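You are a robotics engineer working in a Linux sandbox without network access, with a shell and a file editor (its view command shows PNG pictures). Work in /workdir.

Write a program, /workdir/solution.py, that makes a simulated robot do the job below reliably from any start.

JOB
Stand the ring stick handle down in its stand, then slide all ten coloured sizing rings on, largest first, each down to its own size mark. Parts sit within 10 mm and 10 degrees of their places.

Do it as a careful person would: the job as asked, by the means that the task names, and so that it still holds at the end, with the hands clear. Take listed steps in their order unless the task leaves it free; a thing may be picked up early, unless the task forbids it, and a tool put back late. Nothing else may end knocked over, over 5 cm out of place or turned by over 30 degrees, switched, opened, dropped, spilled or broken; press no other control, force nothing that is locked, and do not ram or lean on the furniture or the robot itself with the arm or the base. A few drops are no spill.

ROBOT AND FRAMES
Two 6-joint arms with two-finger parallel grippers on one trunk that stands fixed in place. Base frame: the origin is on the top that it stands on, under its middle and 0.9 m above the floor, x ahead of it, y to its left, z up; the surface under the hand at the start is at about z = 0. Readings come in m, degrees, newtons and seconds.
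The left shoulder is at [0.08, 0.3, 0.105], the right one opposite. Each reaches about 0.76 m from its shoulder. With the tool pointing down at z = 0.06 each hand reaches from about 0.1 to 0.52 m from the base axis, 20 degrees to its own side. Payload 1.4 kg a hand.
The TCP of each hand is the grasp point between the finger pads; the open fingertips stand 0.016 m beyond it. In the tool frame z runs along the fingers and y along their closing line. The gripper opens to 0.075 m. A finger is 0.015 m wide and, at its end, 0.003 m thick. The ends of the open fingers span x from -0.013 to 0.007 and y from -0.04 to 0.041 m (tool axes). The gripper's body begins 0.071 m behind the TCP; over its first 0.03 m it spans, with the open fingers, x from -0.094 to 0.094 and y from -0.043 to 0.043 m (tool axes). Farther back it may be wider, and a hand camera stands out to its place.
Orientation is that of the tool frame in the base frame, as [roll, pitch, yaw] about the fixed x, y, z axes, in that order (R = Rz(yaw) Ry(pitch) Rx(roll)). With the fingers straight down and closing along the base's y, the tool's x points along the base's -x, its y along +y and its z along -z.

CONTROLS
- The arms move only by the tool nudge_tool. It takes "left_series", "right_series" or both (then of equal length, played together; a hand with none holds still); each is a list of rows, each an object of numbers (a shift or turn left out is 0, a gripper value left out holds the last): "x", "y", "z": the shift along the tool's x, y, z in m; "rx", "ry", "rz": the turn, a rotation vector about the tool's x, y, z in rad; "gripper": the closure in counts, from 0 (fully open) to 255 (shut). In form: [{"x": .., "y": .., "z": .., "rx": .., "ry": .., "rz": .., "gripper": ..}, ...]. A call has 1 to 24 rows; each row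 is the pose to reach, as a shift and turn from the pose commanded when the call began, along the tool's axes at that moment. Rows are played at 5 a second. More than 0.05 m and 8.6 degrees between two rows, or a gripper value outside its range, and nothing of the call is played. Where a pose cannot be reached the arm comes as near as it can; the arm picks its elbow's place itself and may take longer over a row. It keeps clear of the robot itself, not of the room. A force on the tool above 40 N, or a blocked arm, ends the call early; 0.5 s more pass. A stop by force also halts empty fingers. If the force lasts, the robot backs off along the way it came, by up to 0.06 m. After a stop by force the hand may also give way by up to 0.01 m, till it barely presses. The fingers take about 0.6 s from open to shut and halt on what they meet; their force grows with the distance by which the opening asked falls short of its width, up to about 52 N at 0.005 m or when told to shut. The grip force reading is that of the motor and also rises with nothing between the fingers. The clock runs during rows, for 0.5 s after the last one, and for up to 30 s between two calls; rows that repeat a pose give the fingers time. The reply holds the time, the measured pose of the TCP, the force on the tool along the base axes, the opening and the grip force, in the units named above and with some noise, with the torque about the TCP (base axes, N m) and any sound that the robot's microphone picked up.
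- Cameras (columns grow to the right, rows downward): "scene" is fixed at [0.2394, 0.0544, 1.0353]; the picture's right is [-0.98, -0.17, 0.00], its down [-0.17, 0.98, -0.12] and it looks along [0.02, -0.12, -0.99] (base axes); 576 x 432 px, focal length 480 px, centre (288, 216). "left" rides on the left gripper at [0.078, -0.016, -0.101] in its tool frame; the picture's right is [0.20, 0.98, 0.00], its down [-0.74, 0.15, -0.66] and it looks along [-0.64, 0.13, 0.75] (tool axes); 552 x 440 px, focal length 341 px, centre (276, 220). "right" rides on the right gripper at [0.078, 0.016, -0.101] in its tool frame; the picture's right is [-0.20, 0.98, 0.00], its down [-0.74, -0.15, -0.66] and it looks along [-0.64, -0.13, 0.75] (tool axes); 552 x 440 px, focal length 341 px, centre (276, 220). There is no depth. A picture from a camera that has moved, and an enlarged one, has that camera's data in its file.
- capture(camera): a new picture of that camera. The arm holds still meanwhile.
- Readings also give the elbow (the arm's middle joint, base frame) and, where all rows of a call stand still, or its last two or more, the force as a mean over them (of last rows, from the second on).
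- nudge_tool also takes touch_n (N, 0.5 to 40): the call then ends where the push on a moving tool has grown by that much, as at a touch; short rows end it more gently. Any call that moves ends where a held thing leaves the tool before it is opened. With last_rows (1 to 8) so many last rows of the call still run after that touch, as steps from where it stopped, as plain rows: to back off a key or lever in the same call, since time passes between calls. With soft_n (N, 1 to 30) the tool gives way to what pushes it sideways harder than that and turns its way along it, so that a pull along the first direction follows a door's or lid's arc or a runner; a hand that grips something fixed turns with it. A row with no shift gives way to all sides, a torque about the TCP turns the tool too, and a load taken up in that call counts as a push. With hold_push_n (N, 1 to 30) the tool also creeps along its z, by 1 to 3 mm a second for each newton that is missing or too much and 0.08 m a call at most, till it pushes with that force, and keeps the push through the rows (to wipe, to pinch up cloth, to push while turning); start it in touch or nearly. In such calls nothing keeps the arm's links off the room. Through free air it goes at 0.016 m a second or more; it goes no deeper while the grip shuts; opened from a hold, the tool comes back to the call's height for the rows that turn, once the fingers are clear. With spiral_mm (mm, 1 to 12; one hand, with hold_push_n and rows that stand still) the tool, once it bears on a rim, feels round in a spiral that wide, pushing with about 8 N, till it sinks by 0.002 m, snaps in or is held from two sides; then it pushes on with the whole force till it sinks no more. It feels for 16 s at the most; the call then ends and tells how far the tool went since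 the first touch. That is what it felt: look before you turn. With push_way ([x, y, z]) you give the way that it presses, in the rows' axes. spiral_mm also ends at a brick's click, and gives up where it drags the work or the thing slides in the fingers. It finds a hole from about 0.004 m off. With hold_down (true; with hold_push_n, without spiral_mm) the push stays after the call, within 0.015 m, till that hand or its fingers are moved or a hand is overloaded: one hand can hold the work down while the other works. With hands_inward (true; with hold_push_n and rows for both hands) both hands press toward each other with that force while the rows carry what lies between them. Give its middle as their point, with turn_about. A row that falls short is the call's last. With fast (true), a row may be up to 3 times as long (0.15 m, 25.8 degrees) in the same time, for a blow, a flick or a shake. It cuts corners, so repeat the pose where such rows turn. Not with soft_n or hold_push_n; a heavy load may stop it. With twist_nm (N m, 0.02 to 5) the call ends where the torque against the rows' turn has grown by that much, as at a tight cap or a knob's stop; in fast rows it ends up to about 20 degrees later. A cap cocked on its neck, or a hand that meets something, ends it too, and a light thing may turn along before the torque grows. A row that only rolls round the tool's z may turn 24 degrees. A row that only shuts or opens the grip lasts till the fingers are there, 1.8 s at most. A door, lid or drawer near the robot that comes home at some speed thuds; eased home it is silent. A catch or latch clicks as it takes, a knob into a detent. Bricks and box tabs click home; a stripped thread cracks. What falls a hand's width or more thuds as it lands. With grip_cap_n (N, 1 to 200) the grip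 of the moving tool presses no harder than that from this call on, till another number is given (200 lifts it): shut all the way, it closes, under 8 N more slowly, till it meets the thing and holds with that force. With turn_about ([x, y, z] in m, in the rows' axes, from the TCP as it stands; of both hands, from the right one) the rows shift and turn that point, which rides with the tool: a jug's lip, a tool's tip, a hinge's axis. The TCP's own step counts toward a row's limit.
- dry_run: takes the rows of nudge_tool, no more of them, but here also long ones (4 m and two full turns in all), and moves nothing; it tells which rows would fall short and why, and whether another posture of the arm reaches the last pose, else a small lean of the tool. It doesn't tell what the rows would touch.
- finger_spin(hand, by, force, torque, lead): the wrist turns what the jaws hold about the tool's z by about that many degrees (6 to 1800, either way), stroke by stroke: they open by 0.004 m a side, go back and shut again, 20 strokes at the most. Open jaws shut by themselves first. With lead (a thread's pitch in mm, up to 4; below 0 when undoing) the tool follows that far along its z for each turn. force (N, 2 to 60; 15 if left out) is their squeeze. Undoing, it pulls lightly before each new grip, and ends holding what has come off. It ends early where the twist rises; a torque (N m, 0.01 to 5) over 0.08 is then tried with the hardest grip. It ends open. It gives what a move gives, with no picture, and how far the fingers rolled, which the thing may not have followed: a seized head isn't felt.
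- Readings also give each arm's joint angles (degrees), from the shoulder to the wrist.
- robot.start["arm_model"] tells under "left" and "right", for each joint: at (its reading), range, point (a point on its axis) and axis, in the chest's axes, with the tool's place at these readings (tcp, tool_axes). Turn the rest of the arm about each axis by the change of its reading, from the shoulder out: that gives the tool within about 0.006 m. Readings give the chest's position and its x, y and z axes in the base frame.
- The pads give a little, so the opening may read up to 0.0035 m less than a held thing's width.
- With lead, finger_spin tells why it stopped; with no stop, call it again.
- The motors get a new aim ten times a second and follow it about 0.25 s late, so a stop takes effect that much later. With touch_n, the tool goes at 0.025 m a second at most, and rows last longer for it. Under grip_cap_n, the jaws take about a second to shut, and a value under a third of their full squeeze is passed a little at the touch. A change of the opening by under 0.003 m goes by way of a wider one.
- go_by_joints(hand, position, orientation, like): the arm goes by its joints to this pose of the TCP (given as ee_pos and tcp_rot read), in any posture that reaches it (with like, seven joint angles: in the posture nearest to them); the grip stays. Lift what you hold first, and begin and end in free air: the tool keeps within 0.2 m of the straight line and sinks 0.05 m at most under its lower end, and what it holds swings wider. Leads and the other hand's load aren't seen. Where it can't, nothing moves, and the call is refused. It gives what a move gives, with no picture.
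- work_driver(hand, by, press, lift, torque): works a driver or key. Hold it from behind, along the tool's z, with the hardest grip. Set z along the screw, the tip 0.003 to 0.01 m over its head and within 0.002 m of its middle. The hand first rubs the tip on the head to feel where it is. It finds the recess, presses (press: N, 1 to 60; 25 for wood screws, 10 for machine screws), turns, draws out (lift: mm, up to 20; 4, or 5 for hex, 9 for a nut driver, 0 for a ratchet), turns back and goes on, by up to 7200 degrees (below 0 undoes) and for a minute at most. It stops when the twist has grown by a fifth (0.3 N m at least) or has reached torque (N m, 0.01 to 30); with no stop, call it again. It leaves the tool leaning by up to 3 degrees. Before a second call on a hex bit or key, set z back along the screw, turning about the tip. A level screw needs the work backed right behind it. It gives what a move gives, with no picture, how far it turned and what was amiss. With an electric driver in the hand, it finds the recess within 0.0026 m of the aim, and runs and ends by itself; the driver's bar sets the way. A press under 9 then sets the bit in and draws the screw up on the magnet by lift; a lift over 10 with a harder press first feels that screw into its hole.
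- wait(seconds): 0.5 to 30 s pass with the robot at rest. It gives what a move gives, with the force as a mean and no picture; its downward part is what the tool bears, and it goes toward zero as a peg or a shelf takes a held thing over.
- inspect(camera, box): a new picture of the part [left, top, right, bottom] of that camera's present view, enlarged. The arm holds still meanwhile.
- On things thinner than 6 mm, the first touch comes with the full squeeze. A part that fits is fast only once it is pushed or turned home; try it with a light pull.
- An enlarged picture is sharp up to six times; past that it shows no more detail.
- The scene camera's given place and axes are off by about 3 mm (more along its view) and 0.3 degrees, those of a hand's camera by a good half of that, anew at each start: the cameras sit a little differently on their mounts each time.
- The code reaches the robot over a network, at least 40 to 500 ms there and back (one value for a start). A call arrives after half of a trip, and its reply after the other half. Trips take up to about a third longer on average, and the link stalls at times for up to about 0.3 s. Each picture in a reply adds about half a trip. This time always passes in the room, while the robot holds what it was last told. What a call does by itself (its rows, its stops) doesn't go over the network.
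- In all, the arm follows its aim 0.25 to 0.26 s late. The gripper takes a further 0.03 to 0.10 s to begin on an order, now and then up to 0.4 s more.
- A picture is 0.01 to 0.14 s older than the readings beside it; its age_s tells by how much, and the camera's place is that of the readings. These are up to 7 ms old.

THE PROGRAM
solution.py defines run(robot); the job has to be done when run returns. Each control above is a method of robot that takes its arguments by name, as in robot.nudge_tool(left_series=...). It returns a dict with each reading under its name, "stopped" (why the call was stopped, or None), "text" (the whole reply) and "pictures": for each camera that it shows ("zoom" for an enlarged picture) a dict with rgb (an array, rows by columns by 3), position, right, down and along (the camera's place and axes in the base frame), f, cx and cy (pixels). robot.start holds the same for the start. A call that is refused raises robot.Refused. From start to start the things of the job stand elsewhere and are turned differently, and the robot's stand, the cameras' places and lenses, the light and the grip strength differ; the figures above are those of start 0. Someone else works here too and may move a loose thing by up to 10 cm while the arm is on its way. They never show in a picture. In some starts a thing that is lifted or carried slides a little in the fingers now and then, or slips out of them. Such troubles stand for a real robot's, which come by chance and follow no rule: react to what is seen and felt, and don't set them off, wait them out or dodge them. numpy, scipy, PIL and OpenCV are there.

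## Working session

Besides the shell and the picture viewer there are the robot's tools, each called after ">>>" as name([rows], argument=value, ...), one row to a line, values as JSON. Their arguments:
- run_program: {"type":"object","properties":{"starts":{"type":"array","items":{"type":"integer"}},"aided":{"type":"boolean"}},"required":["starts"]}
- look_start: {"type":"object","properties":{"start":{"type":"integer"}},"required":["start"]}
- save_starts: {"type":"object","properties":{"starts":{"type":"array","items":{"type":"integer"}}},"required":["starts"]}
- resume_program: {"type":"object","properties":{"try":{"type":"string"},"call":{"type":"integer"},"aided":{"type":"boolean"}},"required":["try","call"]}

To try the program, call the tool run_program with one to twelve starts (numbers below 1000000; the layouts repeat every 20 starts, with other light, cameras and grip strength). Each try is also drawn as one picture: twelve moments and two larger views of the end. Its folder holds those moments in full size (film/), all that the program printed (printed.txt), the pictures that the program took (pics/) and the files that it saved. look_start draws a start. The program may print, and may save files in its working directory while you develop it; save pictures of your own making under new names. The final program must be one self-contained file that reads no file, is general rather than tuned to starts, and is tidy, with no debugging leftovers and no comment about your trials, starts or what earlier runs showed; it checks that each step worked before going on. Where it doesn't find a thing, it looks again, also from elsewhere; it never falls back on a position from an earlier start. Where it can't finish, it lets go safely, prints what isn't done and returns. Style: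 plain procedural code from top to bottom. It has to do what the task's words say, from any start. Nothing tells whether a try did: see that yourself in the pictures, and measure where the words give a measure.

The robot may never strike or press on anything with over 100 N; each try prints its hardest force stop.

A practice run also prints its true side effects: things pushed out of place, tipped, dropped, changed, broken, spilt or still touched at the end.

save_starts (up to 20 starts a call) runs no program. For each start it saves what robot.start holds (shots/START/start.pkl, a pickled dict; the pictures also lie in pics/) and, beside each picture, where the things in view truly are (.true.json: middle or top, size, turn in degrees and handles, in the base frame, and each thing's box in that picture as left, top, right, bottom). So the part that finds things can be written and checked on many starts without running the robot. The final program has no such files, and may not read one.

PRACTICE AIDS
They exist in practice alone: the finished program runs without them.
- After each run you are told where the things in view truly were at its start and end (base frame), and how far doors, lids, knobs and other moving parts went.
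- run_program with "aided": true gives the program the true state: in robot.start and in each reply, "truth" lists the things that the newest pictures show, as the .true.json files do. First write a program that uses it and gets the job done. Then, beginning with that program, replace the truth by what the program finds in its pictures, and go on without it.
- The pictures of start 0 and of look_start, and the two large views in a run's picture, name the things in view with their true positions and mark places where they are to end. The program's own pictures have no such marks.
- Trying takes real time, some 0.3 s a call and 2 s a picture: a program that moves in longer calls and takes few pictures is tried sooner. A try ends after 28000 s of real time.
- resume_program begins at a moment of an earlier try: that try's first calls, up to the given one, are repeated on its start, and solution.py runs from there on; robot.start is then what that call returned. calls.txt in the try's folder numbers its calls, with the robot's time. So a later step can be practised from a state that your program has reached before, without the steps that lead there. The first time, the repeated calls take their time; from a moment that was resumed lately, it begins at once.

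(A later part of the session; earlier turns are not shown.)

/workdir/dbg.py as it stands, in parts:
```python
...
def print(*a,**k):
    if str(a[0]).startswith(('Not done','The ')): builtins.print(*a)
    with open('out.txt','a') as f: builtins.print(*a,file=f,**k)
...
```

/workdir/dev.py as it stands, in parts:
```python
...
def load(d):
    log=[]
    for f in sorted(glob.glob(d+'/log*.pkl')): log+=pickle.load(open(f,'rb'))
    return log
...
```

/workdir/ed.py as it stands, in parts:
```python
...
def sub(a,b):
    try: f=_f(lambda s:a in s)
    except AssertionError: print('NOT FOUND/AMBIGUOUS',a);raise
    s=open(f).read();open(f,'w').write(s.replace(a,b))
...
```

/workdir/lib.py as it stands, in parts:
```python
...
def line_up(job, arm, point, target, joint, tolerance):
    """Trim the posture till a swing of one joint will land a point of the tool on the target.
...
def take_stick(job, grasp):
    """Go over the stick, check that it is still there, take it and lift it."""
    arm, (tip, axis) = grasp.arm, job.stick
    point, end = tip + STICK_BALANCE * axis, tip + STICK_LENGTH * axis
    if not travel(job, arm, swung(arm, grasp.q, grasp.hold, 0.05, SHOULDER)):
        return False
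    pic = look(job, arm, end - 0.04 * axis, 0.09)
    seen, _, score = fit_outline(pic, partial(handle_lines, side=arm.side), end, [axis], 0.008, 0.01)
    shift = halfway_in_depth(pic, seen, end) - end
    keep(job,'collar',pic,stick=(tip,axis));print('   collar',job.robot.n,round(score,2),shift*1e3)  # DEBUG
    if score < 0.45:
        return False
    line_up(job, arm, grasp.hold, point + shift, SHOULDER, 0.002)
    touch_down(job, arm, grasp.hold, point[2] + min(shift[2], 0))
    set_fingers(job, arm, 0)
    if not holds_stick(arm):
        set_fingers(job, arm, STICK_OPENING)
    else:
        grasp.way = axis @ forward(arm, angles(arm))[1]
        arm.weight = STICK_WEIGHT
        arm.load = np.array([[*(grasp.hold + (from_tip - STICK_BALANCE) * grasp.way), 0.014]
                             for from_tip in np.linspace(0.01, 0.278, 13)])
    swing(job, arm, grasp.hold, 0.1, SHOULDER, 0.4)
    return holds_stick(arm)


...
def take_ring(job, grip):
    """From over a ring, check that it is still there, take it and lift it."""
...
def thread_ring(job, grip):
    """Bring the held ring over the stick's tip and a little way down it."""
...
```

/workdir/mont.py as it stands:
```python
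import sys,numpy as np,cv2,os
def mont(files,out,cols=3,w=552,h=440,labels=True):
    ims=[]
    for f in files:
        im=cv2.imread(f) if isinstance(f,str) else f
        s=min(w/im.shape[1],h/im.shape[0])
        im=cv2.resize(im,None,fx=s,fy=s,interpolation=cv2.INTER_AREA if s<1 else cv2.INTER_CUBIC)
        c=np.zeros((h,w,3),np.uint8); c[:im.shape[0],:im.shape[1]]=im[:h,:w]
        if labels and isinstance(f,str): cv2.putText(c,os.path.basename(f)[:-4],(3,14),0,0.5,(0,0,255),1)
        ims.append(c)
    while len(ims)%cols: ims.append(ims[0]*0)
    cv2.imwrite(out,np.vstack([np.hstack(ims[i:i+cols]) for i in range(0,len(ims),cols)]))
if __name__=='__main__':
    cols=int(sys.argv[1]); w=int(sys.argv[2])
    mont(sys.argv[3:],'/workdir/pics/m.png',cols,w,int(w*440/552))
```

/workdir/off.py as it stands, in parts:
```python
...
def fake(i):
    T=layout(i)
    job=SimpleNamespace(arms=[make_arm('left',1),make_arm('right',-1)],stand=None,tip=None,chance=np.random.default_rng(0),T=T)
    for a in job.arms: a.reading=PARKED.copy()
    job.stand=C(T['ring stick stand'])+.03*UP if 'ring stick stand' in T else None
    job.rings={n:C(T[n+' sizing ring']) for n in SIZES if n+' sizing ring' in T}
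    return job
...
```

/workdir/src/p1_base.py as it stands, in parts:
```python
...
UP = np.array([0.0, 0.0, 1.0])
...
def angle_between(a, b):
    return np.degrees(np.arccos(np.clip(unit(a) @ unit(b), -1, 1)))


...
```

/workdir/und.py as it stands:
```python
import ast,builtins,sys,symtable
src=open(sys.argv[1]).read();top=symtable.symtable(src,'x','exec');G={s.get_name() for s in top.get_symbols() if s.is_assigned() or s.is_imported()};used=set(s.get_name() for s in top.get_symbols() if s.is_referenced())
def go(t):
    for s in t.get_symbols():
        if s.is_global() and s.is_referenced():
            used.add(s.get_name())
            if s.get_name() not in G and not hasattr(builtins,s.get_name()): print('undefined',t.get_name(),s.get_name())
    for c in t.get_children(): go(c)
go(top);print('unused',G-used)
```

```bash
cd /workdir && cat src/p6_rings.py src/p7_job.py dbg.py brief.sh build.sh
```

```text
# ---------------------------------------------------------------- the rings

PICK_TILT = 45
SLIDE_TILT = 65
HOVER = 0.015
CARRY_GRIP = 15
SLIDE_GRIP = 3


def crowding(job, arm, q, name):
    """How deep the hand, with a margin, would reach into the low things on the bench other than this ring."""
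    centres, radii = arm_balls(arm, q)
    low = centres[:, 2] - 1.4 * radii
    centres, radii, low = centres[low < 0.04] * [1, 1, 0], radii[low < 0.04], low[low < 0.04]
    things = [(beyond_boards(job.boards, centres), BOARD_TOP), (job.clutter.query(centres)[0], 0.04)]
    things += [(np.linalg.norm((centres - ring)[:, :2], axis=1) - outer_radius(other), ring[2] + RING_HALF)
               for other, ring in job.rings.items() if other != name]
    return max(np.minimum(1.4 * radii - gaps, top - low).max(initial=0) for gaps, top in things)


def threading_posture(job, grip, tilt, depth, back=0.0):
    """The posture that has the held ring this far down the stick, or the hand drawn back from there."""
    bearing = bearing_from(grip.arm, job.tip)
    axes = leaning(bearing, tilt)
    return inverse(grip.arm, job.tip - rot("z", bearing) @ [back, 0, depth] - axes @ grip.hold, axes)


def threading_tilt(job, grip):
    """How far off level the held ring is at best over the stick's tip, and the hand's tilt for that."""
    tilts = [tilt for tilt in range(39, SLIDE_TILT, 2) if joint_margin(threading_posture(job, grip, tilt, -0.024)) > 4]
    return min([(angle_between(leaning(0, tilt) @ grip.axis, UP), tilt) for tilt in tilts], default=(90, SLIDE_TILT))


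def bench_postures(job, grip, place):
    """The postures that have this grip's ring at a place on the bench, each with a cost."""
    arm, options = copy(grip.arm), []
    arm.width = grip.opening
    for aside in range(-90, 91, 10):
        axes = leaning(bearing_from(arm, place) + aside, grip.tilt)
        q = inverse(arm, place - axes @ grip.hold, axes)
        if joint_margin(q) > 3:
            postures = q, swung(arm, q, grip.hold, place[2] + 0.03, SHOULDER)
            room, gap = min(map(joint_margin, postures)), min(clearance(job, arm, each)[0] for each in postures)
            if room > 3 and gap > 0.003:
                options.append((0.3 * abs(aside) + max(15 - room, 0) + 1000 * max(0.025 - gap, 0)
                                + 8000 * crowding(job, arm, q, grip.name), postures[1]))
    return options


def ring_plans(job, name, place):
    """Ways to take a ring, the best first: their cost, the grip and the posture over the ring.

    A hand that takes the ring with its fingers leaning forward can hold it level over the stick's tip.
    Any other grip only serves to move the ring to a better place.
    """
    plans = []
    for arm in job.arms:
        for tilt in (PICK_TILT, 40, 25, 10):
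            axes = leaning(0, tilt)
            grip = SimpleNamespace(arm=arm, name=name, tilt=tilt, hold=hold_point(axes, RING_HALF), axis=axes[2],
                                   opening=2 * outer_radius(name) + 0.015)
            askew, grip.lean = threading_tilt(job, grip)
            extra = 2.5 * askew if askew < 15 else 100
            plans += [(cost + extra, grip, q) for cost, q in bench_postures(job, grip, place)]
    return sorted(plans, key=itemgetter(0))


def holding(grip):
    return abs(grip.arm.width + 0.001 - 2 * outer_radius(grip.name)) < 0.003


def reach_for_ring(job, name):
    """Bring an open hand over a ring; returns the grip that it is to take, or None."""
    for cost, grip, q in ring_plans(job, name, job.rings[name])[:20]:
        print('==',name,job.robot.n,grip.arm.hand,grip.tilt,round(cost),q.round(),threading_tilt(job,grip)[1])  # DEBUG
        set_fingers(job, grip.arm, grip.opening)
        if travel(job, grip.arm, q):
            return grip
    return None


def take_ring(job, grip):
    """From over a ring, check that it is still there, take it and lift it."""
    arm, name, place = grip.arm, grip.name, job.rings[grip.name]
    pic = look(job, arm, place, 0.06)
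    axes = [UP]
    if 0.001 < place[2] - RING_HALF < BOARD_TOP - 0.0001:
        axes += [unit(UP + slope * way) for slope in (0.25, 0.5) for way in circle(UP, 12)]
    centre, axis, score = fit_outline(pic, partial(ring_lines, name=name), place, axes, 0.01)
    keep(job,'hover',pic,name=name,ring=place,fit=(centre,axis),hand=arm.hand);print('   hover',job.robot.n,round(score,2),((centre-place)*1e3).round(1),angle_between(axis,UP).round(),'paint',paint_share(pic,name,centre,axis).round(2))  # DEBUG
    if score < 0.48 or paint_share(pic, name, centre, axis) < 0.12:
        return False
    centre = halfway_in_depth(pic, centre, place)
    line_up(job, arm, grip.hold, centre, SHOULDER, 0.0016)
    touch_down(job, arm, grip.hold, centre[2])
    tcp, tool = forward(arm, angles(arm))
    print('   touch',((centre-tcp-tool@grip.hold)@rot('z',np.degrees(np.arctan2(tool[1,2],tool[0,2])))*1e3).round(1))  # DEBUG
    grip.axis = axis @ tool
    grip.hold = grip.hold + ((centre - tcp - tool @ grip.hold) * [1, 1, 0]) @ tool * [1, 0, 1]
    set_fingers(job, arm, 0, CARRY_GRIP)
    print('   width',round(arm.width-2*outer_radius(name),4))  # DEBUG
    if not holding(grip):
        set_fingers(job, arm, grip.opening)
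    arm.load = np.array([[*grip.hold, outer_radius(name)]])
    swing(job, arm, grip.hold, place[2] + 0.03, SHOULDER, 0.4)
    return holding(grip)


def sight_held_ring(pic, grip):
    """Find how the ring sits between the pads; returns its middle and axis, or None."""
    tcp, axes = forward(grip.arm, angles(grip.arm))
    expected = tcp + axes @ (grip.hold * [1, 0, 1])
    leans = [axes @ rot("y", pitch) @ grip.axis for pitch in range(-30, 31, 3)]
    centre, axis, score = fit_outline(pic, partial(ring_lines, name=grip.name), expected, leans, (0.0025, 0.007), 0.02)
    print('   held',round(score,2),(((centre-tcp)@axes-grip.hold)*1e3).round(1),angle_between(axis,axes@grip.axis).round(1),'paint',paint_share(pic,grip.name,centre,axis).round(2))  # DEBUG
    if score < 0.42:
        return None
    centre = halfway_in_depth(pic, centre, expected)
    grip.hold, grip.axis = (centre - tcp) @ axes, axis @ axes
    return centre, axis


def sight_tip(job, grip):
    """Measure the held ring against the stick's tip with both hands' cameras."""
    arm = grip.arm
    tcp, axes = forward(arm, angles(arm))
    between = (job.tip + tcp + axes @ grip.hold) / 2 - 0.004 * UP
    own = look(job, arm, between, 0.06)
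    held = sight_held_ring(own, grip)
    tip, _, tip_score = fit_outline(own, tip_lines, job.tip, [UP], 0.009, 0.01)
    keep(job,'own',own,name=grip.name,hand=arm.hand,grip=copy(grip),ring=held,fit=tip)  # DEBUG
    if held is None or tip_score < 0.4:
        print('   tip score',tip_score)  # DEBUG
        return False
    (ring, axis), tip = held, halfway_in_depth(own, tip, job.tip)
    side = look(job, other_arm(job, arm), between, 0.06)
    ring_aside, _, ring_score = fit_outline(side, partial(gripped_ring_lines, name=grip.name), ring, [axis], 0.009, 0.01)
    ring = crossing(own, ring, side, ring_aside)
    tip_aside, _, side_score = fit_outline(side, tip_lines, tip + ring_aside - ring, [UP], 0.009, 0.01)
    keep(job,'side',side,name=grip.name,ring=(ring_aside,axis),fit=tip_aside);d=ring-crossing(own,tip,side,tip_aside);print('   sight',job.robot.n,np.round([tip_score,ring_score,side_score],2),(d*1e3).round(1),'true',rel(grip.name),'tip',((crossing(own,tip,side,tip_aside)-job.tip)*1e3).round(1))  # DEBUG
    if min(ring_score, side_score) < 0.4:
        return False
    grip.hold, job.tip = (ring - tcp) @ axes, crossing(own, tip, side, tip_aside)
    return True


def thread_ring(job, grip):
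    """Bring the held ring over the stick's tip and a little way down it."""
    arm, tolerance = grip.arm, 0.33 * (inner_radius(grip.name) - TIP_RADIUS)
    askew, tilt = threading_tilt(job, grip)
    if askew > 18 or not travel(job, arm, threading_posture(job, grip, tilt, -0.022), 0.7):
        return False
    seen = False
    for _ in range(6):
        askew, grip.lean = threading_tilt(job, grip)
        if askew > 22 or not holding(grip):
            break
        postures = [sliding_posture(job, grip, depth) for depth in np.linspace(-HOVER, mark_depth(grip.name), 4)]
        if not seen and not watch(job, arm, postures, job.tip):
            break
        follow(job, arm, postures[:1], 0.3)
        for _ in range(5):
            seen = holding(grip) and sight_tip(job, grip)
            if not seen or line_up(job, arm, grip.hold - RING_HALF * grip.axis, job.tip, ELBOW, tolerance):
                break
        if seen:
            swing(job, arm, grip.hold, job.tip[2] - 0.01, ELBOW, 0.08, free=False)
            print('   on',((tool_point(arm,angles(arm),grip.hold)-job.tip)*1e3).round(1))  # DEBUG
            if height_of(arm, grip.hold) < job.tip[2] - 0.003:
                return True
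            swing(job, arm, grip.hold, job.tip[2] + HOVER, ELBOW, 0.2, free=False)
    return False


def sliding_posture(job, grip, depth, back=0.0):
    """The posture this far down the stick: lower down, the hand lies flatter so that the stick passes its body."""
    mark = mark_depth(grip.name)
    flattest = max(grip.lean, np.interp(mark, (0.06, 0.095), (PICK_TILT, SLIDE_TILT)))
    return threading_posture(job, grip, np.interp(depth, (0.015, min(mark, 0.08)), (grip.lean, flattest)), depth, back)


def slide_ring(job, grip, depth, force):
    """Lead the ring down the stick to a depth with a light grip, then let go and draw back."""
    arm = grip.arm
    set_fingers(job, arm, 0, force)
    depths = np.linspace(job.tip[2] - height_of(arm, grip.hold), depth, 16)[1:]
    follow(job, arm, [sliding_posture(job, grip, each) for each in depths], 0.25, free=False)
    print('   low',((tool_point(arm,angles(arm),grip.hold)-job.tip+mark_depth(grip.name)*UP)*1e3).round(1),round(mark_depth(grip.name)*1e3,1),arm.width)  # DEBUG
    let_go(job, arm, 0.05)
    back_away(job, arm, 0.05)


def height_over_mark(job, arm, name):
    """How far over its mark the middle of a ring sits on the stick, or None where this hand doesn't see it there."""
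    mark = job.tip - mark_depth(name) * UP
    pic = look(job, arm, mark + 0.02 * UP, 0.09)
    found = []
    for lift in np.arange(-0.002, 0.06, 0.008):
        centre, axis, score = fit_outline(pic, partial(worn_ring_lines, name=name), mark + lift * UP, [UP], 0.006)
        paint = paint_share(pic, name, centre, axis)
        # Bare steel passes for white, so that ring has to be told by its outline.
        if (score > 0.54 and paint > 0.2) or (paint > 0.5 and name != "white"):
            on_stick = on_plane(pic, project(pic, centre), mark, (mark - pic["position"]) * [1, 1, 0])
            found.append((score + 0.2 * paint, on_stick[2] - mark[2]))
    keep(job,'seat',pic,name=name);print('   seat',np.round(max(found,default=(0,0))[0],2),np.round([max(found,default=(0,0))[1]*1e3],1),rel(name),len(found))  # DEBUG
    return max(found)[1] if found else None


def seat_ring(job, grip):
    """Look for the ring on the stick and push it down again while it hangs high.

    Returns how far over its mark it ends, or None where it isn't on the stick.
    """
    arm, mark = grip.arm, mark_depth(grip.name)
    for pushes in range(4):
        height = height_over_mark(job, arm, grip.name)
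        for rise in (0.015, 0.04, 0.065):
            if height is None and travel(job, arm, sliding_posture(job, grip, mark - rise, 0.05)):
                height = height_over_mark(job, arm, grip.name)
        if height is None or height < RING_HALF + 0.004 or pushes == 3:
            break
        follow(job, arm, [sliding_posture(job, grip, mark - height, back) for back in (0.04, 0.02, 0)], 0.3)
        slide_ring(job, grip, mark + 0.004, SLIDE_GRIP * (pushes + 2))
    return height


def set_ring_down(job, grip):
    """Lay the held ring flat on the bench, where a hand can take it well."""
    arm, name = grip.arm, grip.name
    grip.tilt = np.clip(np.degrees(np.arctan2(-grip.axis[0], -grip.axis[2])), 0, PICK_TILT)
    spots = free_spots(job, job.rings.pop(name), RING_HALF)
    for limit, spot in product((25, 60, np.inf), spots):
        cost, q = min(bench_postures(job, grip, spot), key=itemgetter(0), default=(np.inf, None))
        if cost < limit and any(plan[0] < limit for plan in ring_plans(job, name, spot)) and travel(job, arm, q, 0.7):
            job.rings[name] = spot
            print('   set down',spot,cost)  # DEBUG
            touch_down(job, arm, grip.hold, RING_HALF)
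            let_go(job, arm, grip.opening)
            follow(job, arm, [q], 0.4)
            return


def place_ring(job, name):
    """Get one ring onto the stick and down to its mark."""
    for _ in range(10):
        grip = reach_for_ring(job, name) if park(job) and locate_tip(job) and locate_ring(job, name) else None
        if grip is None:
            break
        if take_ring(job, grip) and thread_ring(job, grip):
            # The ring's own weight takes it the last bit and settles it level, where the fingers would cock it.
            slide_ring(job, grip, mark_depth(name) - RING_HALF - 0.005, SLIDE_GRIP)
        elif holding(grip):
            set_ring_down(job, grip)
        else:
            let_go(job, grip.arm, grip.opening)
        if holding(grip):
            break
        at_stick = gap_to_segment(tool_point(grip.arm, angles(grip.arm), grip.hold), job.tip, job.tip - 0.17 * UP) < 0.07
        height = seat_ring(job, grip) if at_stick else None
        if height is not None:
            del job.rings[name]
            return height < RING_HALF + 0.009
    return False


# ---------------------------------------------------------------- the job

def get_ready(job):
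    """Clear the view, look over the bench and calibrate the arms on what lies there."""
    take_readings(job, job.robot.start)
    for arm in job.arms:
        anchor(job, arm)
    park(job)
    above = overview(job)
    survey(job, above)
    return calibrate(job, above)


def run(robot):
    job = SimpleNamespace(robot=robot, arms=[make_arm("left", 1), make_arm("right", -1)], stand=None, tip=None,
                          loose=list(SIZES), scene_error=np.zeros(6), chance=np.random.default_rng(0))
    standing = get_ready(job) and stand_stick(job)
    save(job)  # DEBUG
    while standing and job.loose and place_ring(job, job.loose[0]):
        job.loose.pop(0)
        save(job)  # DEBUG
    if not park(job):
        print("Not done: the hands are not clear of the work.")
    if not standing or not locate_tip(job):
        print("Not done: the stick is not seen standing in its stand.")
    if job.loose:
        print("Not done: these rings are not at their marks:", ", ".join(job.loose))

# ======== development only
import pickle,time,builtins,traceback
np.set_printoptions(precision=3,suppress=True,linewidth=200)
LOG=[];FR=[];TRUTH={};GRIP2=[3]
class Spy:
    def __init__(s,r,n=0):
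        s._r=r;s.start=r.start;s.Refused=r.Refused;s.n=n;s.last=r.start;s.note(r.start)
    def note(s,r):
        for t in r.get('truth') or []: TRUTH[t['name']]=t
    def __getattr__(s,k):
        f=getattr(s._r,k)
        def g(**a):
            s.n+=1;r=f(**a);s.note(r)
            if 'left_width' in r: s.last=r
            if r.get('stopped'): print('   STOPPED',s.n,r['stopped'])
            for l in r.get('text','').splitlines():
                if 'sound' in l or 'heard' in l or 'thud' in l: print('   SOUND',s.n,l[:200])
            return r
        return g
def keep(job,tag,pic=None,**k):
    if pic is not None:
        fn='k%03d_%s.png'%(len(LOG),tag);cv2.imwrite(fn,np.uint8(np.clip(pic['rgb'][...,::-1]*255+.5,0,255)));pic=dict(pic,rgb=None,file=fn)
    LOG.append(dict(tag=tag,pic=pic,n=job.robot.n,arms=[copy(a) for a in job.arms],truth=dict(TRUTH),stand=job.stand,tip=job.tip,**k))
def save(job): pickle.dump(dict(vars(job),robot={'pictures':{k:dict(p,rgb=p['rgb']*0) for k,p in job.robot.start['pictures'].items()}}),open('job%d.pk'%job.robot.n,'wb'))
def dump(): pickle.dump(FR,open('fr.pk','wb'));pickle.dump(LOG,open('log.pkl','wb'))
def tru(n): return np.array(TRUTH[n if 'stick' in n else n+' sizing ring']['centre'])
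def rel(n): return '%s/%s'%(((tru(n)-tru('ring stick')-.145*UP)*1e3).round(),TRUTH[n+' sizing ring'].get('tilt')) if TRUTH else ''
def print(*a,**k):
    if str(a[0]).startswith(('Not done','The ')): builtins.print(*a)
    with open('out.txt','a') as f: builtins.print(*a,file=f,**k)
real_run=run
def run(robot):
    try: real_run(Spy(robot))
    except Exception: builtins.print(''.join(traceback.format_exc().splitlines(True)[-9:]))
    print('cpu',time.process_time());dump()
    if TRUTH: print('END',[round((tru(n)[2]-TIP_HEIGHT+mark_depth(n))*1e3) if n+' sizing ring' in TRUTH else None for n in SIZES])
# compact digest of a run's log
python3 - "$@" <<'P'
import sys,re
for d in sys.argv[1:]:
    o=[d]
    for l in open(d+'/out.txt'):
        w=l.split()
        if not w: continue
        k=w[0]
        if k=='==': o.append('\n '+w[1]+'@'+w[2]+w[3][0]+w[4]+('/'+w[5] if w[1]!='stick' else ''))
        elif k=='survey': o.append('SURVEY')
        elif k=='collar': o.append('c'+w[2])
        elif k=='handle': o.append('h')
        elif k=='sink': o.append('sink%d'%float(l.split(']')[0].split()[-1]))
        elif k=='hover': o.append('H'+w[2][1:])
        elif k=='width' and abs(float(w[1])+.001)>.003: o.append('MISS')
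        elif k=='held' and float(w[1])<.5: o.append('held'+w[1])
        elif k=='sight':
            m=min(map(float,l.split('[')[1].split(']')[0].split()));o.append('s' if m>=.4 else 'S!')
        elif k=='tip' and w[1]=='score': o.append('T!')
        elif k=='tip' and float(w[1])<.6: o.append('TIP'+w[1])
        elif k=='on': o.append('on%d'%float(l.split(']')[0].split()[-1]))
        elif k=='low': o.append('low%d'%float(l.split(']')[0].split()[-1]))
        elif k=='seat': o.append('seat%.1f'%float(l.split(']')[0].split()[-1]) if float(w[1])>.54 and float(w[-1])>.2 else '.')
        elif k in('STOPPED','SOUND','lay','set','Not','END','The','blob','edge'): o.append('<'+l.strip()[:110]+'>')
        elif k=='no': o.append('NOROUTE')
    print(re.sub(r'(?<=\b[hs]) (?=[hs] )','',' '.join(o)).replace('. .','..').replace('. .','..'))
P
cd /workdir; cat src/p*.py > lib.py
```

```bash
cd /workdir && sed -n 118,215p src/p2_vision.py; cat h4.py; cat pl.py; cat off.py; cat ed.py
```

```text
def ring_evidence(edges, like, centre, low, high):
    """Near 1 where an edge runs all the way round the centre and the band has the colour."""
    radii = np.arange(low - 1.5, high + 2, 0.5)
    (first, bearings), (second, _) = polar(edges[0], centre, radii), polar(edges[1], centre, radii)
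    strength = np.hypot(first, second) + 1e-6
    aligned = np.maximum(first * np.cos(2 * bearings) + second * np.sin(2 * bearings), 0) / strength
    closed = np.sort(strength * aligned ** 4, axis=1)[:, -4:].mean()
    on = np.sort(polar(like, centre, radii)[0], axis=1)[:, -3:].mean()
    inside = polar(like, centre, np.arange(2, low - 4))[0].mean()
    outside = polar(like, centre, np.arange(high + 5, high + 9))[0].mean()
    return closed ** 2 * ramp(on - 0.75 * max(inside, outside), 0, 0.7) ** 0.5


def find_rings(pic, box, names, step=0.0006):
    """The best place and its score for each named ring lying in the box, seen from above."""
    rgb, seen = top_view(pic, box, 2 * RING_HALF, step)
    edges, hsv = edge_directions(rgb), to_hsv(rgb)
    candidates = []
    for name in names:
        low, high = inner_radius(name) / step, outer_radius(name) / step
        like = likeness(hsv, name)
        colour = np.sqrt(np.maximum(cv2.filter2D(like, -1, band(low, high + 1)[0]), 0))
        rough = np.maximum(roundness(edges, low - 1, high + 1), 0) ** 2 * colour * seen
        for _ in range(12):
            place = peak(rough)[0]
            cv2.circle(rough, (int(place[1]), int(place[0])), int(high), 0, -1)
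            point = np.array([box[0] + place[0] * step, box[2] + place[1] * step, 2 * RING_HALF])
            on_bench = ramp((polar(hsv[2], place, np.array([0.026 / step]))[0] > 0.33).mean(), 0.35, 0.6)
            candidates.append((ring_evidence(edges, like, place, low, high) * on_bench, name, point))
    # Shadows and highlights make any ring a little black or white, so those two choose last.
    found = {}
    for score, name, point in sorted(candidates, key=lambda c: -c[0] * (1 if c[1] in HUES else 0.6)):
        if name not in found and all(np.linalg.norm(point - other) > 0.012 for other, _ in found.values()):
            found[name] = point, score
    return found


def find_stand(pic, box):
    """The middle of the stand's mouth and a score."""
    step = 0.002
    rgb, seen = top_view(pic, box, 0.005, step)
    slate = ramp(rgb[..., 2] / (rgb[..., 0] + 0.01), 0.9, 1.1) * ramp(rgb.max(2), 0.6, 0.45) * seen
    radius = STAND_RADIUS / step
    place, score = peak(cv2.filter2D(slate, -1, band(0.5 * radius, radius - 1)[0])
                        - cv2.filter2D(slate, -1, band(radius + 1, radius + 5)[0]))
    foot = np.array([box[0] + place[0] * step, box[2] + place[1] * step])
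    step, box = 0.0005, box_around(foot, 0.04)
    edges = edge_directions(2 * top_view(pic, box, STAND_TOP, step)[0])
    mouth = roundness(edges, 0.013 / step, 0.015 / step) + 0.5 * roundness(edges, 0.019 / step, 0.021 / step)
    place, sharp = peak(mouth[60:-60, 60:-60])
    return np.array([*(np.array(box[::2]) + (place + 60) * step), STAND_TOP]), min(score, sharp)


def find_tip(pic, near, reach):
    """The tip of the standing stick, seen from above with its dark centre hole, and a score."""
    step, box = 0.00025, box_around(near, reach + 0.007)
    rgb = top_view(pic, box, TIP_HEIGHT, step)[0]
    edges, shade = edge_directions(2 * rgb), np.log(rgb.mean(2) + 0.05)
    hole = cv2.filter2D(shade, -1, band(12, 18)[0]) - cv2.filter2D(shade, -1, band(0, 8)[0])
    scores = (roundness(edges, 9, 11) + roundness(edges, 21, 23)) / 2 * ramp(hole, 0, 0.3)
    place, score = peak(scores[26:-26, 26:-26])
    return np.array([*(np.array(box[::2]) + (place + 26) * step), TIP_HEIGHT]), score


def strip(pic, tip, axis, along, aside):
    """The picture sampled along a stick's axis (rows) and across it as the camera sees it (columns)."""
    sideways = unit(np.cross(axis, tip - pic["position"]))
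    points = tip + along[:, None, None] * axis + aside[..., None] * sideways
    pixels = project(pic, points).astype(np.float32)
    return cv2.remap(pic["rgb"], pixels, None, cv2.INTER_LINEAR, borderMode=cv2.BORDER_REPLICATE), sideways


def refine_lying_stick(pic, tip, axis):
    """Fit the stick's two long edges and its black collar; the axis runs from tip to handle."""
    along, aside = np.arange(0.03, 0.27, 0.002), np.arange(-0.03, 0.0301, 0.0005)
    rgb, sideways = strip(pic, tip, axis, along, aside)
    rgb = cv2.blur(rgb, (1, 3))
    edge = np.minimum(np.linalg.norm(np.gradient(rgb, axis=1), axis=2), 0.06) / 0.06
    edge *= ramp(to_hsv(rgb)[1], 0.25, 0.45)
    shifts = np.arange(-0.012, 0.0121, 0.0004)
    share = along / STICK_LENGTH
    middle = shifts[:, None, None] * (1 - share) + shifts[None, :, None] * share
    rows = np.broadcast_to(np.arange(len(along)), middle.shape)
    fit = sum(map_coordinates(edge, [rows, (middle + s * stick_radius(along) + 0.03) / 0.0005], order=1).mean(2)
              for s in (-1, 1)) / 2
    place, straight = peak(fit)
    first, last = shifts[0] + place * 0.0004
    ends = [at_height(pic, end + shift * sideways, end[2])
            for end, shift in ((tip, first), (tip + STICK_LENGTH * axis, last))]
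    tip, axis = ends[0], unit(ends[1] - ends[0])
    along = np.arange(COLLAR - 0.04, COLLAR + 0.04, 0.0005)
    value = strip(pic, tip + 0.011 * UP, axis, along, np.arange(-0.005, 0.0051, 0.001))[0].mean((1, 2))
    value = np.convolve(value, np.ones(5) / 5, "same")
    dip = np.minimum(value[:-24], value[24:]) - value[12:-12]
    return tip + (along[12 + np.argmax(dip)] - COLLAR) * axis, axis, straight * ramp(dip.max(), 0.05, 0.3)

from off import *
rng=np.random.default_rng(1)
for i in range(20):
    job=fake(i)
    if job.stand is None or 'ring stick' not in job.T: print(i,'unknown');continue
    m=C(job.T['ring stick']);n=g=p=0
    while n<24:
        a=rng.uniform(0,2*np.pi);ax=unit(np.array([np.cos(a),np.sin(a),.029]));c=m+[*rng.uniform(-.07,.07,2),0];tip=c-.145*ax
        if gap_to_segment(job.stand*[1,1,0],tip,tip+.29*ax)<.06 or c[0]>.58: continue
        n+=1;g+=bool(stick_grasps(job,tip,ax));p+=plan_stick(job,tip,ax) is not None
    print(i,job.stand[:2],m[:2],g,p)
from off import *
import lib
from scipy.spatial import cKDTree
def fake2(i):
    job=fake(i);job.tip=job.stand+.242*UP;job.boards=[];job.clutter=cKDTree(np.array([[5.,5,0]]));return job
if __name__=='__main__':
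  for i in range(20):
    job=fake2(i);s='%2d'%i;t=time.time()
    for n in SIZES:
        if n not in job.rings: continue
        P=ring_plans(job,n,job.rings[n])
        for k,(c,g,q) in enumerate(P[:12]):
            g.arm.width=g.opening
            if route(job,g.arm,PARKED,q) is not None: break
        else: s+=' %s:NONE'%n;continue
        a,t_=threading_tilt(job,g)
        r2=a>15 or route(job,g.arm,q,threading_posture(job,g,t_,-.02)) is not None
        s+=' %s%d/%d%s%s'%(g.arm.hand[0],g.tilt,c,'(k%d)'%k if k else '','' if r2 else '(NOROUTE)');del job.rings[n]
    print(s,round(time.time()-t,1))
from lib import *
import json,glob,pickle,time
np.set_printoptions(precision=3,suppress=True,linewidth=200)
def layout(i):
    T={}
    for f in glob.glob(f'shots/{i}/pics/*.true.json')+glob.glob(f'shots/{i}/*.true.json'):
        d=json.load(open(f));d=d if isinstance(d,list) else d.get('things',d)
        for t in d: T[t['name']]=t
    return T
def C(t): return np.array(t.get('centre',t.get('middle')))
def fake(i):
    T=layout(i)
    job=SimpleNamespace(arms=[make_arm('left',1),make_arm('right',-1)],stand=None,tip=None,chance=np.random.default_rng(0),T=T)
    for a in job.arms: a.reading=PARKED.copy()
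    job.stand=C(T['ring stick stand'])+.03*UP if 'ring stick stand' in T else None
    job.rings={n:C(T[n+' sizing ring']) for n in SIZES if n+' sizing ring' in T}
    return job
import mont
def entries(d,*tags):
    for e in pickle.load(open(d+'/log.pkl','rb')):
        if e['tag'] in tags:
            if e['pic']: e['pic']['rgb']=cv2.imread(d+'/'+e['pic']['file'])[...,::-1].astype(np.float32)/255
            e['dir']=d;yield e
def canvas(pic): return np.uint8(np.clip(pic['rgb'][...,::-1]*255,0,255)).copy()
def dots(im,px,c=(0,255,0),r=1):
    for p in np.reshape(px,(-1,2)): cv2.circle(im,tuple(np.int32(np.clip(p,-3000,3000)*16).tolist()),r*16,c,-1,cv2.LINE_AA,4)
import re,glob
def _f(test):
    fs=[f for f in sorted(glob.glob('/workdir/src/p*.py')) if test(open(f).read())];assert len(fs)==1,fs;return fs[0]
def sub(a,b):
    try: f=_f(lambda s:a in s)
    except AssertionError: print('NOT FOUND/AMBIGUOUS',a);raise
    s=open(f).read();open(f,'w').write(s.replace(a,b))
def func(name,new):
    pat=r'^def %s\(.*?\n\n\n(?=\S|\Z)'%name;f=_f(lambda s:re.search(pat,s,re.S|re.M));s=open(f).read();m=re.search(pat,s,re.S|re.M)
    open(f,'w').write(s[:m.start()]+(new.strip('\n')+'\n\n\n' if new else '')+s[m.end():])
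```

```bash
cd /workdir && python3 - <<'E'
from ed import *
sub("    if score < 0.45:\n        return False\n    line_up(job, arm, grasp.hold","    if score < 0.55:\n        return False\n    line_up(job, arm, grasp.hold")
sub("    grip.axis = axis @ tool\n","    grip.axis, grip.lay_flat = axis @ tool, angle_between(axis, UP) < 12\n")
sub("if take_ring(job, grip) and thread_ring(job, grip):","if take_ring(job, grip) and grip.lay_flat and thread_ring(job, grip):")
s=open('brief.sh').read()
s=s.replace("""o.append('seat%.1f'%float(l.split(']')[0].split()[-1]) if float(w[1])>.54 and float(w[-1])>.2 else '.')""","""o.append('seat%.1f'%float(l.split(']')[0].split('[')[1]) if int(w[-1])>0 else '.')""")
open('brief.sh','w').write(s)
E
sh build.sh; cat > h5.py <<'E'
from off import *
for i in range(20):
    job=fake(i)
    st=pickle.load(open(f'shots/{i}/start.pkl','rb'))
    job.robot=SimpleNamespace(start=st)
    if job.stand is None or 'ring stick' not in job.T: print(i,'unknown');continue
    t=job.T['ring stick']
    if i==0: print(t)
E
python3 h5.py
```

```text
{'name': 'ring stick', 'centre': [0.487, -0.036, 0.01], 'size': [0.025, 0.025, 0.29], 'yaw': 90.0, 'tilt': 92, 'foot_top_z': [-0.009, 0.029]}
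```

```bash
cd /workdir && cat lib.py dbg.py > solution.py && python3 und.py solution.py
```

```text
unused {'GRIP2'}
```

>>> run_program(starts=[42,54], aided=true)

```text
start 42: the program ran to its end; ended at 1200 s after 622 calls; force stops 0; side effects: none; picture: runs/020_start42/film.png
truly, at the start (base frame, m): ring stick stand middle [0.354, 0.066, 0.03], turned 84.0 degrees; ring stick middle [0.487, -0.336, 0.01], turned 90.0 degrees; black sizing ring middle [0.204, -0.04, 0.01], turned 132.0 degrees; blue sizing ring middle [0.399, -0.109, 0.004], turned 125.0 degrees; green sizing ring middle [0.478, -0.233, 0.004], turned -65.0 degrees; teal sizing ring middle [0.425, -0.158, 0.004], turned 74.0 degrees; white sizing ring middle [0.423, -0.668, 0.004], turned 141.0 degrees; orange sizing ring middle [0.509, -0.435, 0.004], turned 31.0 degrees; yellow sizing ring middle [0.251, -0.229, 0.009], turned 36.0 degrees; red sizing ring middle [0.417, -0.51, 0.004], turned -41.0 degrees; pink sizing ring middle [0.416, -0.282, 0.004], turned 121.0 degrees; green ring box lid middle [0.42, 0.34, 0.032], turned to -0.0 degrees (shut 0.0, open 95.0); ring box middle [0.42, 0.34, 0.012], turned -90.0 degrees; steel bench block middle [0.33, 0.2, 0.01], turned -82.0 degrees; wrapped bead ring middle [0.455, 0.187, 0.004], turned -90.0 degrees; wire tail middle [0.481, 0.178, 0.0], turned -90.0 degrees
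truly, at the end (base frame, m): ring stick stand middle [0.354, 0.066, 0.03], turned 84.0 degrees; ring stick middle [0.354, 0.066, 0.157], turned 16.0 degrees; black sizing ring middle [0.354, 0.066, 0.179], turned 159.0 degrees; blue sizing ring middle [0.354, 0.066, 0.124], turned 129.0 degrees; purple sizing ring middle [0.354, 0.066, 0.22], turned -21.0 degrees; green sizing ring middle [0.354, 0.066, 0.151], turned -21.0 degrees; teal sizing ring middle [0.354, 0.066, 0.249], turned 84.0 degrees; white sizing ring middle [0.354, 0.066, 0.207], turned -111.0 degrees; orange sizing ring middle [0.354, 0.066, 0.138], turned 99.0 degrees; yellow sizing ring middle [0.354, 0.066, 0.235], turned 69.0 degrees; red sizing ring middle [0.354, 0.066, 0.194], turned 39.0 degrees; pink sizing ring middle [0.354, 0.066, 0.166], turned 173.0 degrees; ring size board middle [0.226, -0.465, 0.003], turned -90.0 degrees; rawhide mallet middle [0.263, 0.391, 0.019], turned 86.0 degrees; green ring box lid middle [0.42, 0.34, 0.032], turned to -0.0 degrees (shut 0.0, open 95.0)
truly, parts that move: green ring box lid turns from 0 (shut) to 95 (open) degrees: -0 at the start, -0 to -0 on the way, -0 at the end; wire nippers handle turns from 20 (shut) to 0 (open) degrees: 20 at the start, 20 to 20 on the way, 20 at the end; chain-nose pliers handle turns from 34 (shut) to 0 (open) degrees: 34 at the start, 34 to 34 on the way, 34 at the end

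start 54: the program ran to its end; ended at 1045 s after 492 calls; force stops 0; side effects: none; picture: runs/020_start54/film.png
truly, at the start (base frame, m): ring stick stand middle [0.474, 0.045, 0.03], turned -95.0 degrees; ring stick middle [0.487, -0.036, 0.01], turned 90.0 degrees; black sizing ring middle [0.234, -0.015, 0.004], turned 137.0 degrees; blue sizing ring middle [0.445, 0.187, 0.004], turned 50.0 degrees; purple sizing ring middle [0.36, 0.166, 0.004], turned 97.0 degrees; green sizing ring middle [0.266, -0.114, 0.009], turned 136.0 degrees; teal sizing ring middle [0.346, 0.038, 0.004], turned 59.0 degrees; white sizing ring middle [0.297, 0.013, 0.004], turned -62.0 degrees; orange sizing ring middle [0.444, -0.11, 0.004], turned 170.0 degrees; yellow sizing ring middle [0.398, -0.174, 0.004], turned 147.0 degrees; red sizing ring middle [0.351, -0.088, 0.004], turned 114.0 degrees; pink sizing ring middle [0.232, -0.254, 0.01], turned -32.0 degrees; brass wire spool middle [0.502, 0.37, 0.011], turned -90.0 degrees; wire nippers handle middle [0.555, 0.276, 0.007], turned to 20.0 degrees (shut 20.0, open 0.0); ring size board middle [0.24, -0.216, 0.003], turned -81.0 degrees; wire nippers middle [0.575, 0.245, 0.007], turned -142.0 degrees
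truly, at the end (base frame, m): ring stick stand middle [0.474, 0.044, 0.03], turned -96.0 degrees; ring stick middle [0.474, 0.044, 0.157], turned -74.0 degrees; black sizing ring middle [0.474, 0.044, 0.18], turned 158.0 degrees; blue sizing ring middle [0.474, 0.044, 0.125], turned 38.0 degrees; purple sizing ring middle [0.36, 0.166, 0.004], turned 97.0 degrees; green sizing ring middle [0.474, 0.044, 0.153], turned 38.0 degrees; teal sizing ring middle [0.346, 0.038, 0.004], turned 59.0 degrees; white sizing ring middle [0.474, 0.044, 0.205], turned 98.0 degrees; orange sizing ring middle [0.474, 0.044, 0.138], turned -172.0 degrees; yellow sizing ring middle [0.398, -0.174, 0.004], turned 147.0 degrees; red sizing ring middle [0.474, 0.044, 0.193], turned 128.0 degrees; pink sizing ring middle [0.474, 0.044, 0.165], turned 8.0 degrees; rawhide mallet middle [0.263, 0.691, 0.019], turned 86.0 degrees; ring size board middle [0.24, -0.216, 0.003], turned -81.0 degrees; ring size board middle [0.226, 0.165, 0.003], turned -90.0 degrees; polishing cloth middle [0.344, -0.756, 0.009], its own corners [[0.28, -0.706, 0.005], [0.277, -0.788, 0.001], [0.425, -0.821, 0.001], [0.388, -0.671, 0.001]], 67% lying open
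truly, parts that move: wire nippers handle turns from 20 (shut) to 0 (open) degrees: 20 at the start, 20 to 20 on the way, 20 at the end; chain-nose pliers handle turns from 34 (shut) to 0 (open) degrees: 34 at the start, 34 to 34 on the way, 34 at the end; green ring box lid turns from 0 (shut) to 95 (open) degrees: -0 at the start, -0 to -0 on the way, -0 at the end
Not done: these rings are not at their marks: white, purple, yellow, teal
```

```bash
cd /workdir; sh brief.sh runs/020_start*; grep -n -A40 '== white' runs/020_start54/out.txt | grep -v tap | cut -c1-200
```

```text
runs/020_start42 SURVEY SURVEY 
 stick@122r32 c0.6 hhhh sink-14 sink-22 sink-37 sink-51 
 blue@161l45/3 NOROUTE 
 blue@162l40/5 H.68 ss on-11 low14 seat2.1 
 orange@195r45/10 H.71 sssss on-11 low16 seat1.4 
 green@237r45/10 H.7 sss S! s S! s T! S! s S! s S! <set down [ 0.47  -0.24   0.004] 0.0> 
 green@316r45/10 H.72 sss on-14 low17 seat3.2 
 pink@352r45/10 H.66 sss on-10 low17 seat1.2 
 black@396l45/8 H.7 ss on-12 low17 seat2.7 
 red@429r45/10 H.76 ss on-7 low16 seat1.9 
 white@460r45/10 H.67 sss on-16 low14 seat3.0 
 purple@496l45/0 H.77 sss on-12 low17 seat3.6 
 yellow@533l45/17 H.56 <set down [ 0.26  -0.27   0.004] 0.0> 
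 yellow@551l45/0 H.6 ss on-11 low15 seat4.1 
 teal@584l45/2 H.78 sss on-12 low10 seat5.0 <END [3, 3, 3, 4, 3, 5, 4, 4, 5, 6]>
runs/020_start54 SURVEY SURVEY 
 stick@124l32 c0.72 hh sink-16 sink-24 sink-37 sink-48 
 blue@152l45/15 H.75 sss on-10 low13 seat0.6 
 orange@190l45/15 H.65 ss on-12 low19 seat2.1 
 green@223l45/41 H.54 MISS SURVEY 
 green@256l45/33 H.64 s on-11 low13 seat2.7 
 pink@286l45/23 H.62 ss on-13 low13 seat1.9 
 black@323l45/15 H.72 s on-15 low19 seat2.5 
 red@351l45/15 H.75 ss on-14 low17 seat0.3 
 white@386l45/15 H.62 s held0.48 S! <STOPPED 407 stopped in row 11 (left hand): the held thing left the tool; the commanded pose is now the measure> <set down [0.32  0.    0.004] 0.0> SURVEY SURVEY <Not done: these rings are not at their marks: white, purple, yellow, teal> <END [4, 3, 5, 3, 4, 4, 2, -212, -226, -239]>
144:== white 386 left 45 15 [ 52.  -6. 141.  -5.  90.   0.] 51
145-   hover 390 0.62 [ 2.8 -0.9 -2. ] 0.0 paint 0.82
146-      line_up [1.4]
147-   touch [ 0.5  0.8 -1.1]
148-   width -0.0011
149-   held 0.55 [ 5.8 -0.8 -0.5] 25.0 paint 0.51
150-   sight 400 [0.76 0.44 0.62] [ 1.1 -2.   9.2] true [ 3. -4. 14.]/6 tip [-6.4  5.7  0.3]
154-      line_up [3.7 1.4 1.2 0.7 0.2]
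155-   held 0.48 [-1.2  0.4  1.3] 1.9 paint 0.5
156-   sight 406 [0.76 0.33 0.65] [-5.6  4.7 10.4] true [ 2.  0. 13.]/5 tip [ 7.8 -5.1 -2.2]
157-   STOPPED 407 stopped in row 11 (left hand): the held thing left the tool; the commanded pose is now the measured one
158-   set down [0.32  0.    0.004] 0.0
159-tip 0.89 [ 0.017 -0.756  0.   ]
160-ring white 0.01 [25.753 38.497  0.   ]
161-survey 437 2 {'white': 0.25, 'purple': 0.83, 'yellow': 0.91, 'teal': 0.88, 'stand': 0.25, 'stick': 0.25}
162-survey 491 2 {'white': 0.25, 'purple': 0.83, 'yellow': 0.91, 'teal': 0.88, 'stand': 0.25, 'stick': 0.25}
163-tip 0.89 [-0.004  0.018  0.   ]
164-Not done: these rings are not at their marks: white, purple, yellow, teal
165-cpu 99.769875949
166-END [4, 3, 5, 3, 4, 4, 2, -212, -226, -239]
```

```bash
cd /workdir && sed -n '386,425p' runs/020_start54/calls.txt | cut -c1-260; cat h1.py; OMP_NUM_THREADS=1 python3 h1.py runs/020_start54 white
```

```text
386 824.6 s inspect
387 827.0 s nudge_tool
388 830.8 s nudge_tool
389 834.4 s nudge_tool
390 834.7 s inspect
391 837.7 s nudge_tool
392 838.9 s nudge_tool
393 841.6 s nudge_tool
394 844.2 s nudge_tool
395 849.4 s nudge_tool
396 853.4 s nudge_tool
397 856.9 s nudge_tool
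398 859.7 s nudge_tool
399 859.9 s inspect
400 860.6 s inspect
401 862.9 s nudge_tool
402 864.3 s nudge_tool
403 865.8 s nudge_tool
404 867.2 s nudge_tool
405 867.4 s inspect
406 868.1 s inspect
407 871.6 s nudge_tool
408 872.6 s go_by_joints
409 876.4 s nudge_tool
410 879.1 s nudge_tool
411 880.3 s nudge_tool
412 881.5 s nudge_tool
413 883.3 s nudge_tool
414 886.0 s nudge_tool
415 889.7 s nudge_tool
416 893.4 s nudge_tool
417 897.0 s nudge_tool
418 900.3 s nudge_tool
419 900.6 s inspect
420 901.0 s inspect
421 901.4 s capture
422 901.8 s inspect
423 902.2 s inspect
424 902.6 s inspect
425 903.0 s inspect
from off import *
import sys
d=sys.argv[1];names=sys.argv[2].split(',');ims=[]
for e in entries(d,'own','side'):
    if e['name'] in names:
        p=e['pic'];im=canvas(p)
        if e['ring'] is not None:
            L=ring_lines(p,*e['ring'],e['name']);dots(im,project(p,np.vstack(L if e['tag']=='own' else L[:3]))[::2])
        dots(im,project(p,np.vstack(tip_lines(p,e['fit'],UP)))[::2],(255,0,0))
        cv2.putText(im,str(e['n']),(5,25),0,.8,(255,255,0),2);ims.append(im)
a=int(sys.argv[3]) if len(sys.argv)>3 else 0
mont.mont(ims[a:a+12],'pics/m.png',4,480,383)
```

```bash
cd /workdir && grep -n -A60 '== green 237' runs/020_start42/out.txt | grep -v ' tap' | cut -c1-200 | head -60
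```

```text
89:== green 237 right 45 10 [  9.   7. 129.  -5.  90.   0.] 49
90-   hover 241 0.7 [ 1.2 -2.2 -3.7] 2.0 paint 0.5
91-      line_up [4.5 0.8]
92-   touch [-0.7 -0.7 -2. ]
93-   width -0.0013
94-   held 0.63 [1.5 0.2 0.4] 0.5 paint 0.66
95-   sight 252 [0.68 0.68 0.54] [-1.4 -0.   6.9] true [-1.  0. 11.]/3 tip [2.4 1.9 1.6]
98-      line_up [1.6 1.5 1.1 0.1]
99-   held 0.67 [-0.4 -0.2  0.6] 0.7 paint 0.67
100-   sight 257 [0.44 0.78 0.58] [-6.1  5.9 16.3] true [ 1.  1. 19.]/5 tip [ 7.2 -5.  -2.7]
101-      line_up [8.4 0.3]
102-   held 0.66 [ 0.6  0.5 -0.9] 1.0 paint 0.67
103-   sight 260 [0.54 0.88 0.57] [-2.5  2.4 15.9] true [ 8. -5. 23.]/5 tip [ 2.3 -1.6  3.5]
105-      line_up [3.6 1.4 0.6]
106-   held 0.66 [ 0.1  0.2 -0.2] 0.5 paint 0.64
107-   sight 264 [0.58 0.87 0.36] [-11.8   1.1  21.9] true [11. -6. 29.]/7 tip [12.   0.1  2. ]
108-   held 0.66 [ 0.3 -0.  -0.5] 0.2 paint 0.69
109-   sight 268 [0.55 0.88 0.65] [-8.8  3.4 18.5] true [11. -7. 19.]/6 tip [ 5.  -6.5 -4.1]
111-      line_up [10.1  0.9  0.7]
112-   held 0.52 [ 0.3 -0.3  1.3] 21.2 paint 0.49
113-   sight 272 [0.49 0.36 0.53] [-3.3  5.3 14.2] true [20. -9. 16.]/6 tip [ 0.4 -7.7  0.6]
114-   held 0.65 [-3.4 -0.1  3.5] 21.5 paint 0.65
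115-   sight 276 [0.49 0.91 0.53] [-1.6  2.   6.5] true [ 18. -11.  19.]/18 tip [ 0.7 -1.8  9.8]
117-      line_up [2.9 2.7 0.9]
118-   held 0.54 [ 0.8 -0.5  2.5] 11.9 paint 0.62
119-   tip score 0.25301559776077004
120-   held 0.61 [-2.6 -0.2  0.3] 11.2 paint 0.66
121-   sight 283 [0.41 0.81 0.35] [-12.   -7.7   7.1] true [ 19. -13.  27.]/12 tip [9.6 6.5 8.3]
122-   held 0.66 [-1.3 -0.1  2. ] 0.3 paint 0.68
123-   sight 287 [0.54 0.81 0.41] [-1.   6.2 18. ] true [ 18. -13.  27.]/6 tip [-0.3 -7.  -2.6]
130-      line_up [5.7 3.8 1.1 1.1 1.1 2.  1.5 1.1 0.7]
131-   held 0.67 [-1.5 -0.4  2. ] 0.8 paint 0.68
132-   sight 297 [0.53 0.77 0.38] [-5.3  1.4 19.3] true [ 19. -19.  27.]/6 tip [ 6.1 -0.9 -0.2]
133-   held 0.68 [-0.6 -0.1  1. ] 0.1 paint 0.69
134-   sight 301 [0.49 0.91 0.42] [-10.4  -4.   15.6] true [ 17. -21.  23.]/4 tip [11.1  2.4 -0.1]
136-      line_up [12.   1.3  0.9]
137-   held 0.66 [-0.9 -0.2  1.5] 0.7 paint 0.7
138-   sight 305 [0.62 0.72 0.38] [-9.2  5.2 13.3] true [ 30. -17.  17.]/4 tip [ 9.  -4.5 -4. ]
139-   set down [ 0.47  -0.24   0.004] 0.0
140-tip 0.93 [ 0.041 -0.023  0.   ]
141-ring green 0.76 [ 1.609 -1.185  0.   ]
142-== green 316 right 45 10 [  8.   5. 130.  -5.  90.   0.] 49
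143-   hover 319 0.72 [ 1.5 -0.9 -3.6] 2.0 paint 0.51
144-      line_up [1.3]
145-   touch [-1.1 -1.5 -1.8]
146-   width -0.0012
147-   held 0.68 [-0.1 -0.4  2.7] 1.3 paint 0.69
148-   sight 329 [0.55 0.83 0.61] [-1.  -1.3 19.8] true [-1. -1. 18.]/5 tip [ 2.9  1.4 -5.1]
```

View /workdir/pics/m.png

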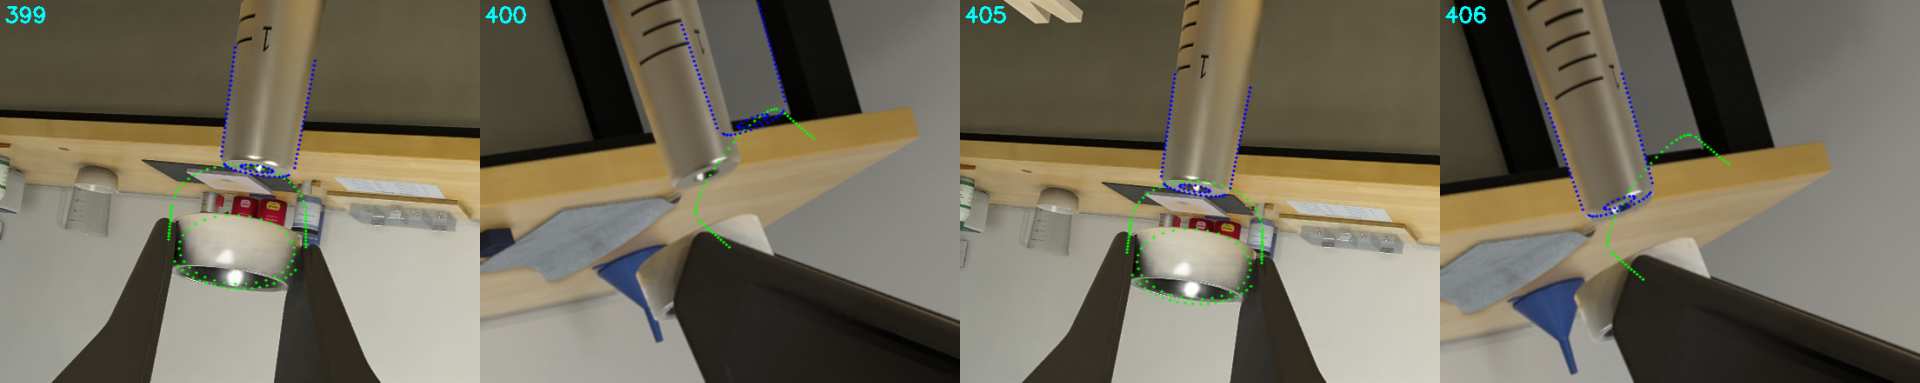

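```bash
cd /workdir && OMP_NUM_THREADS=1 python3 h1.py runs/020_start42 green
```

```text
(no output)
```

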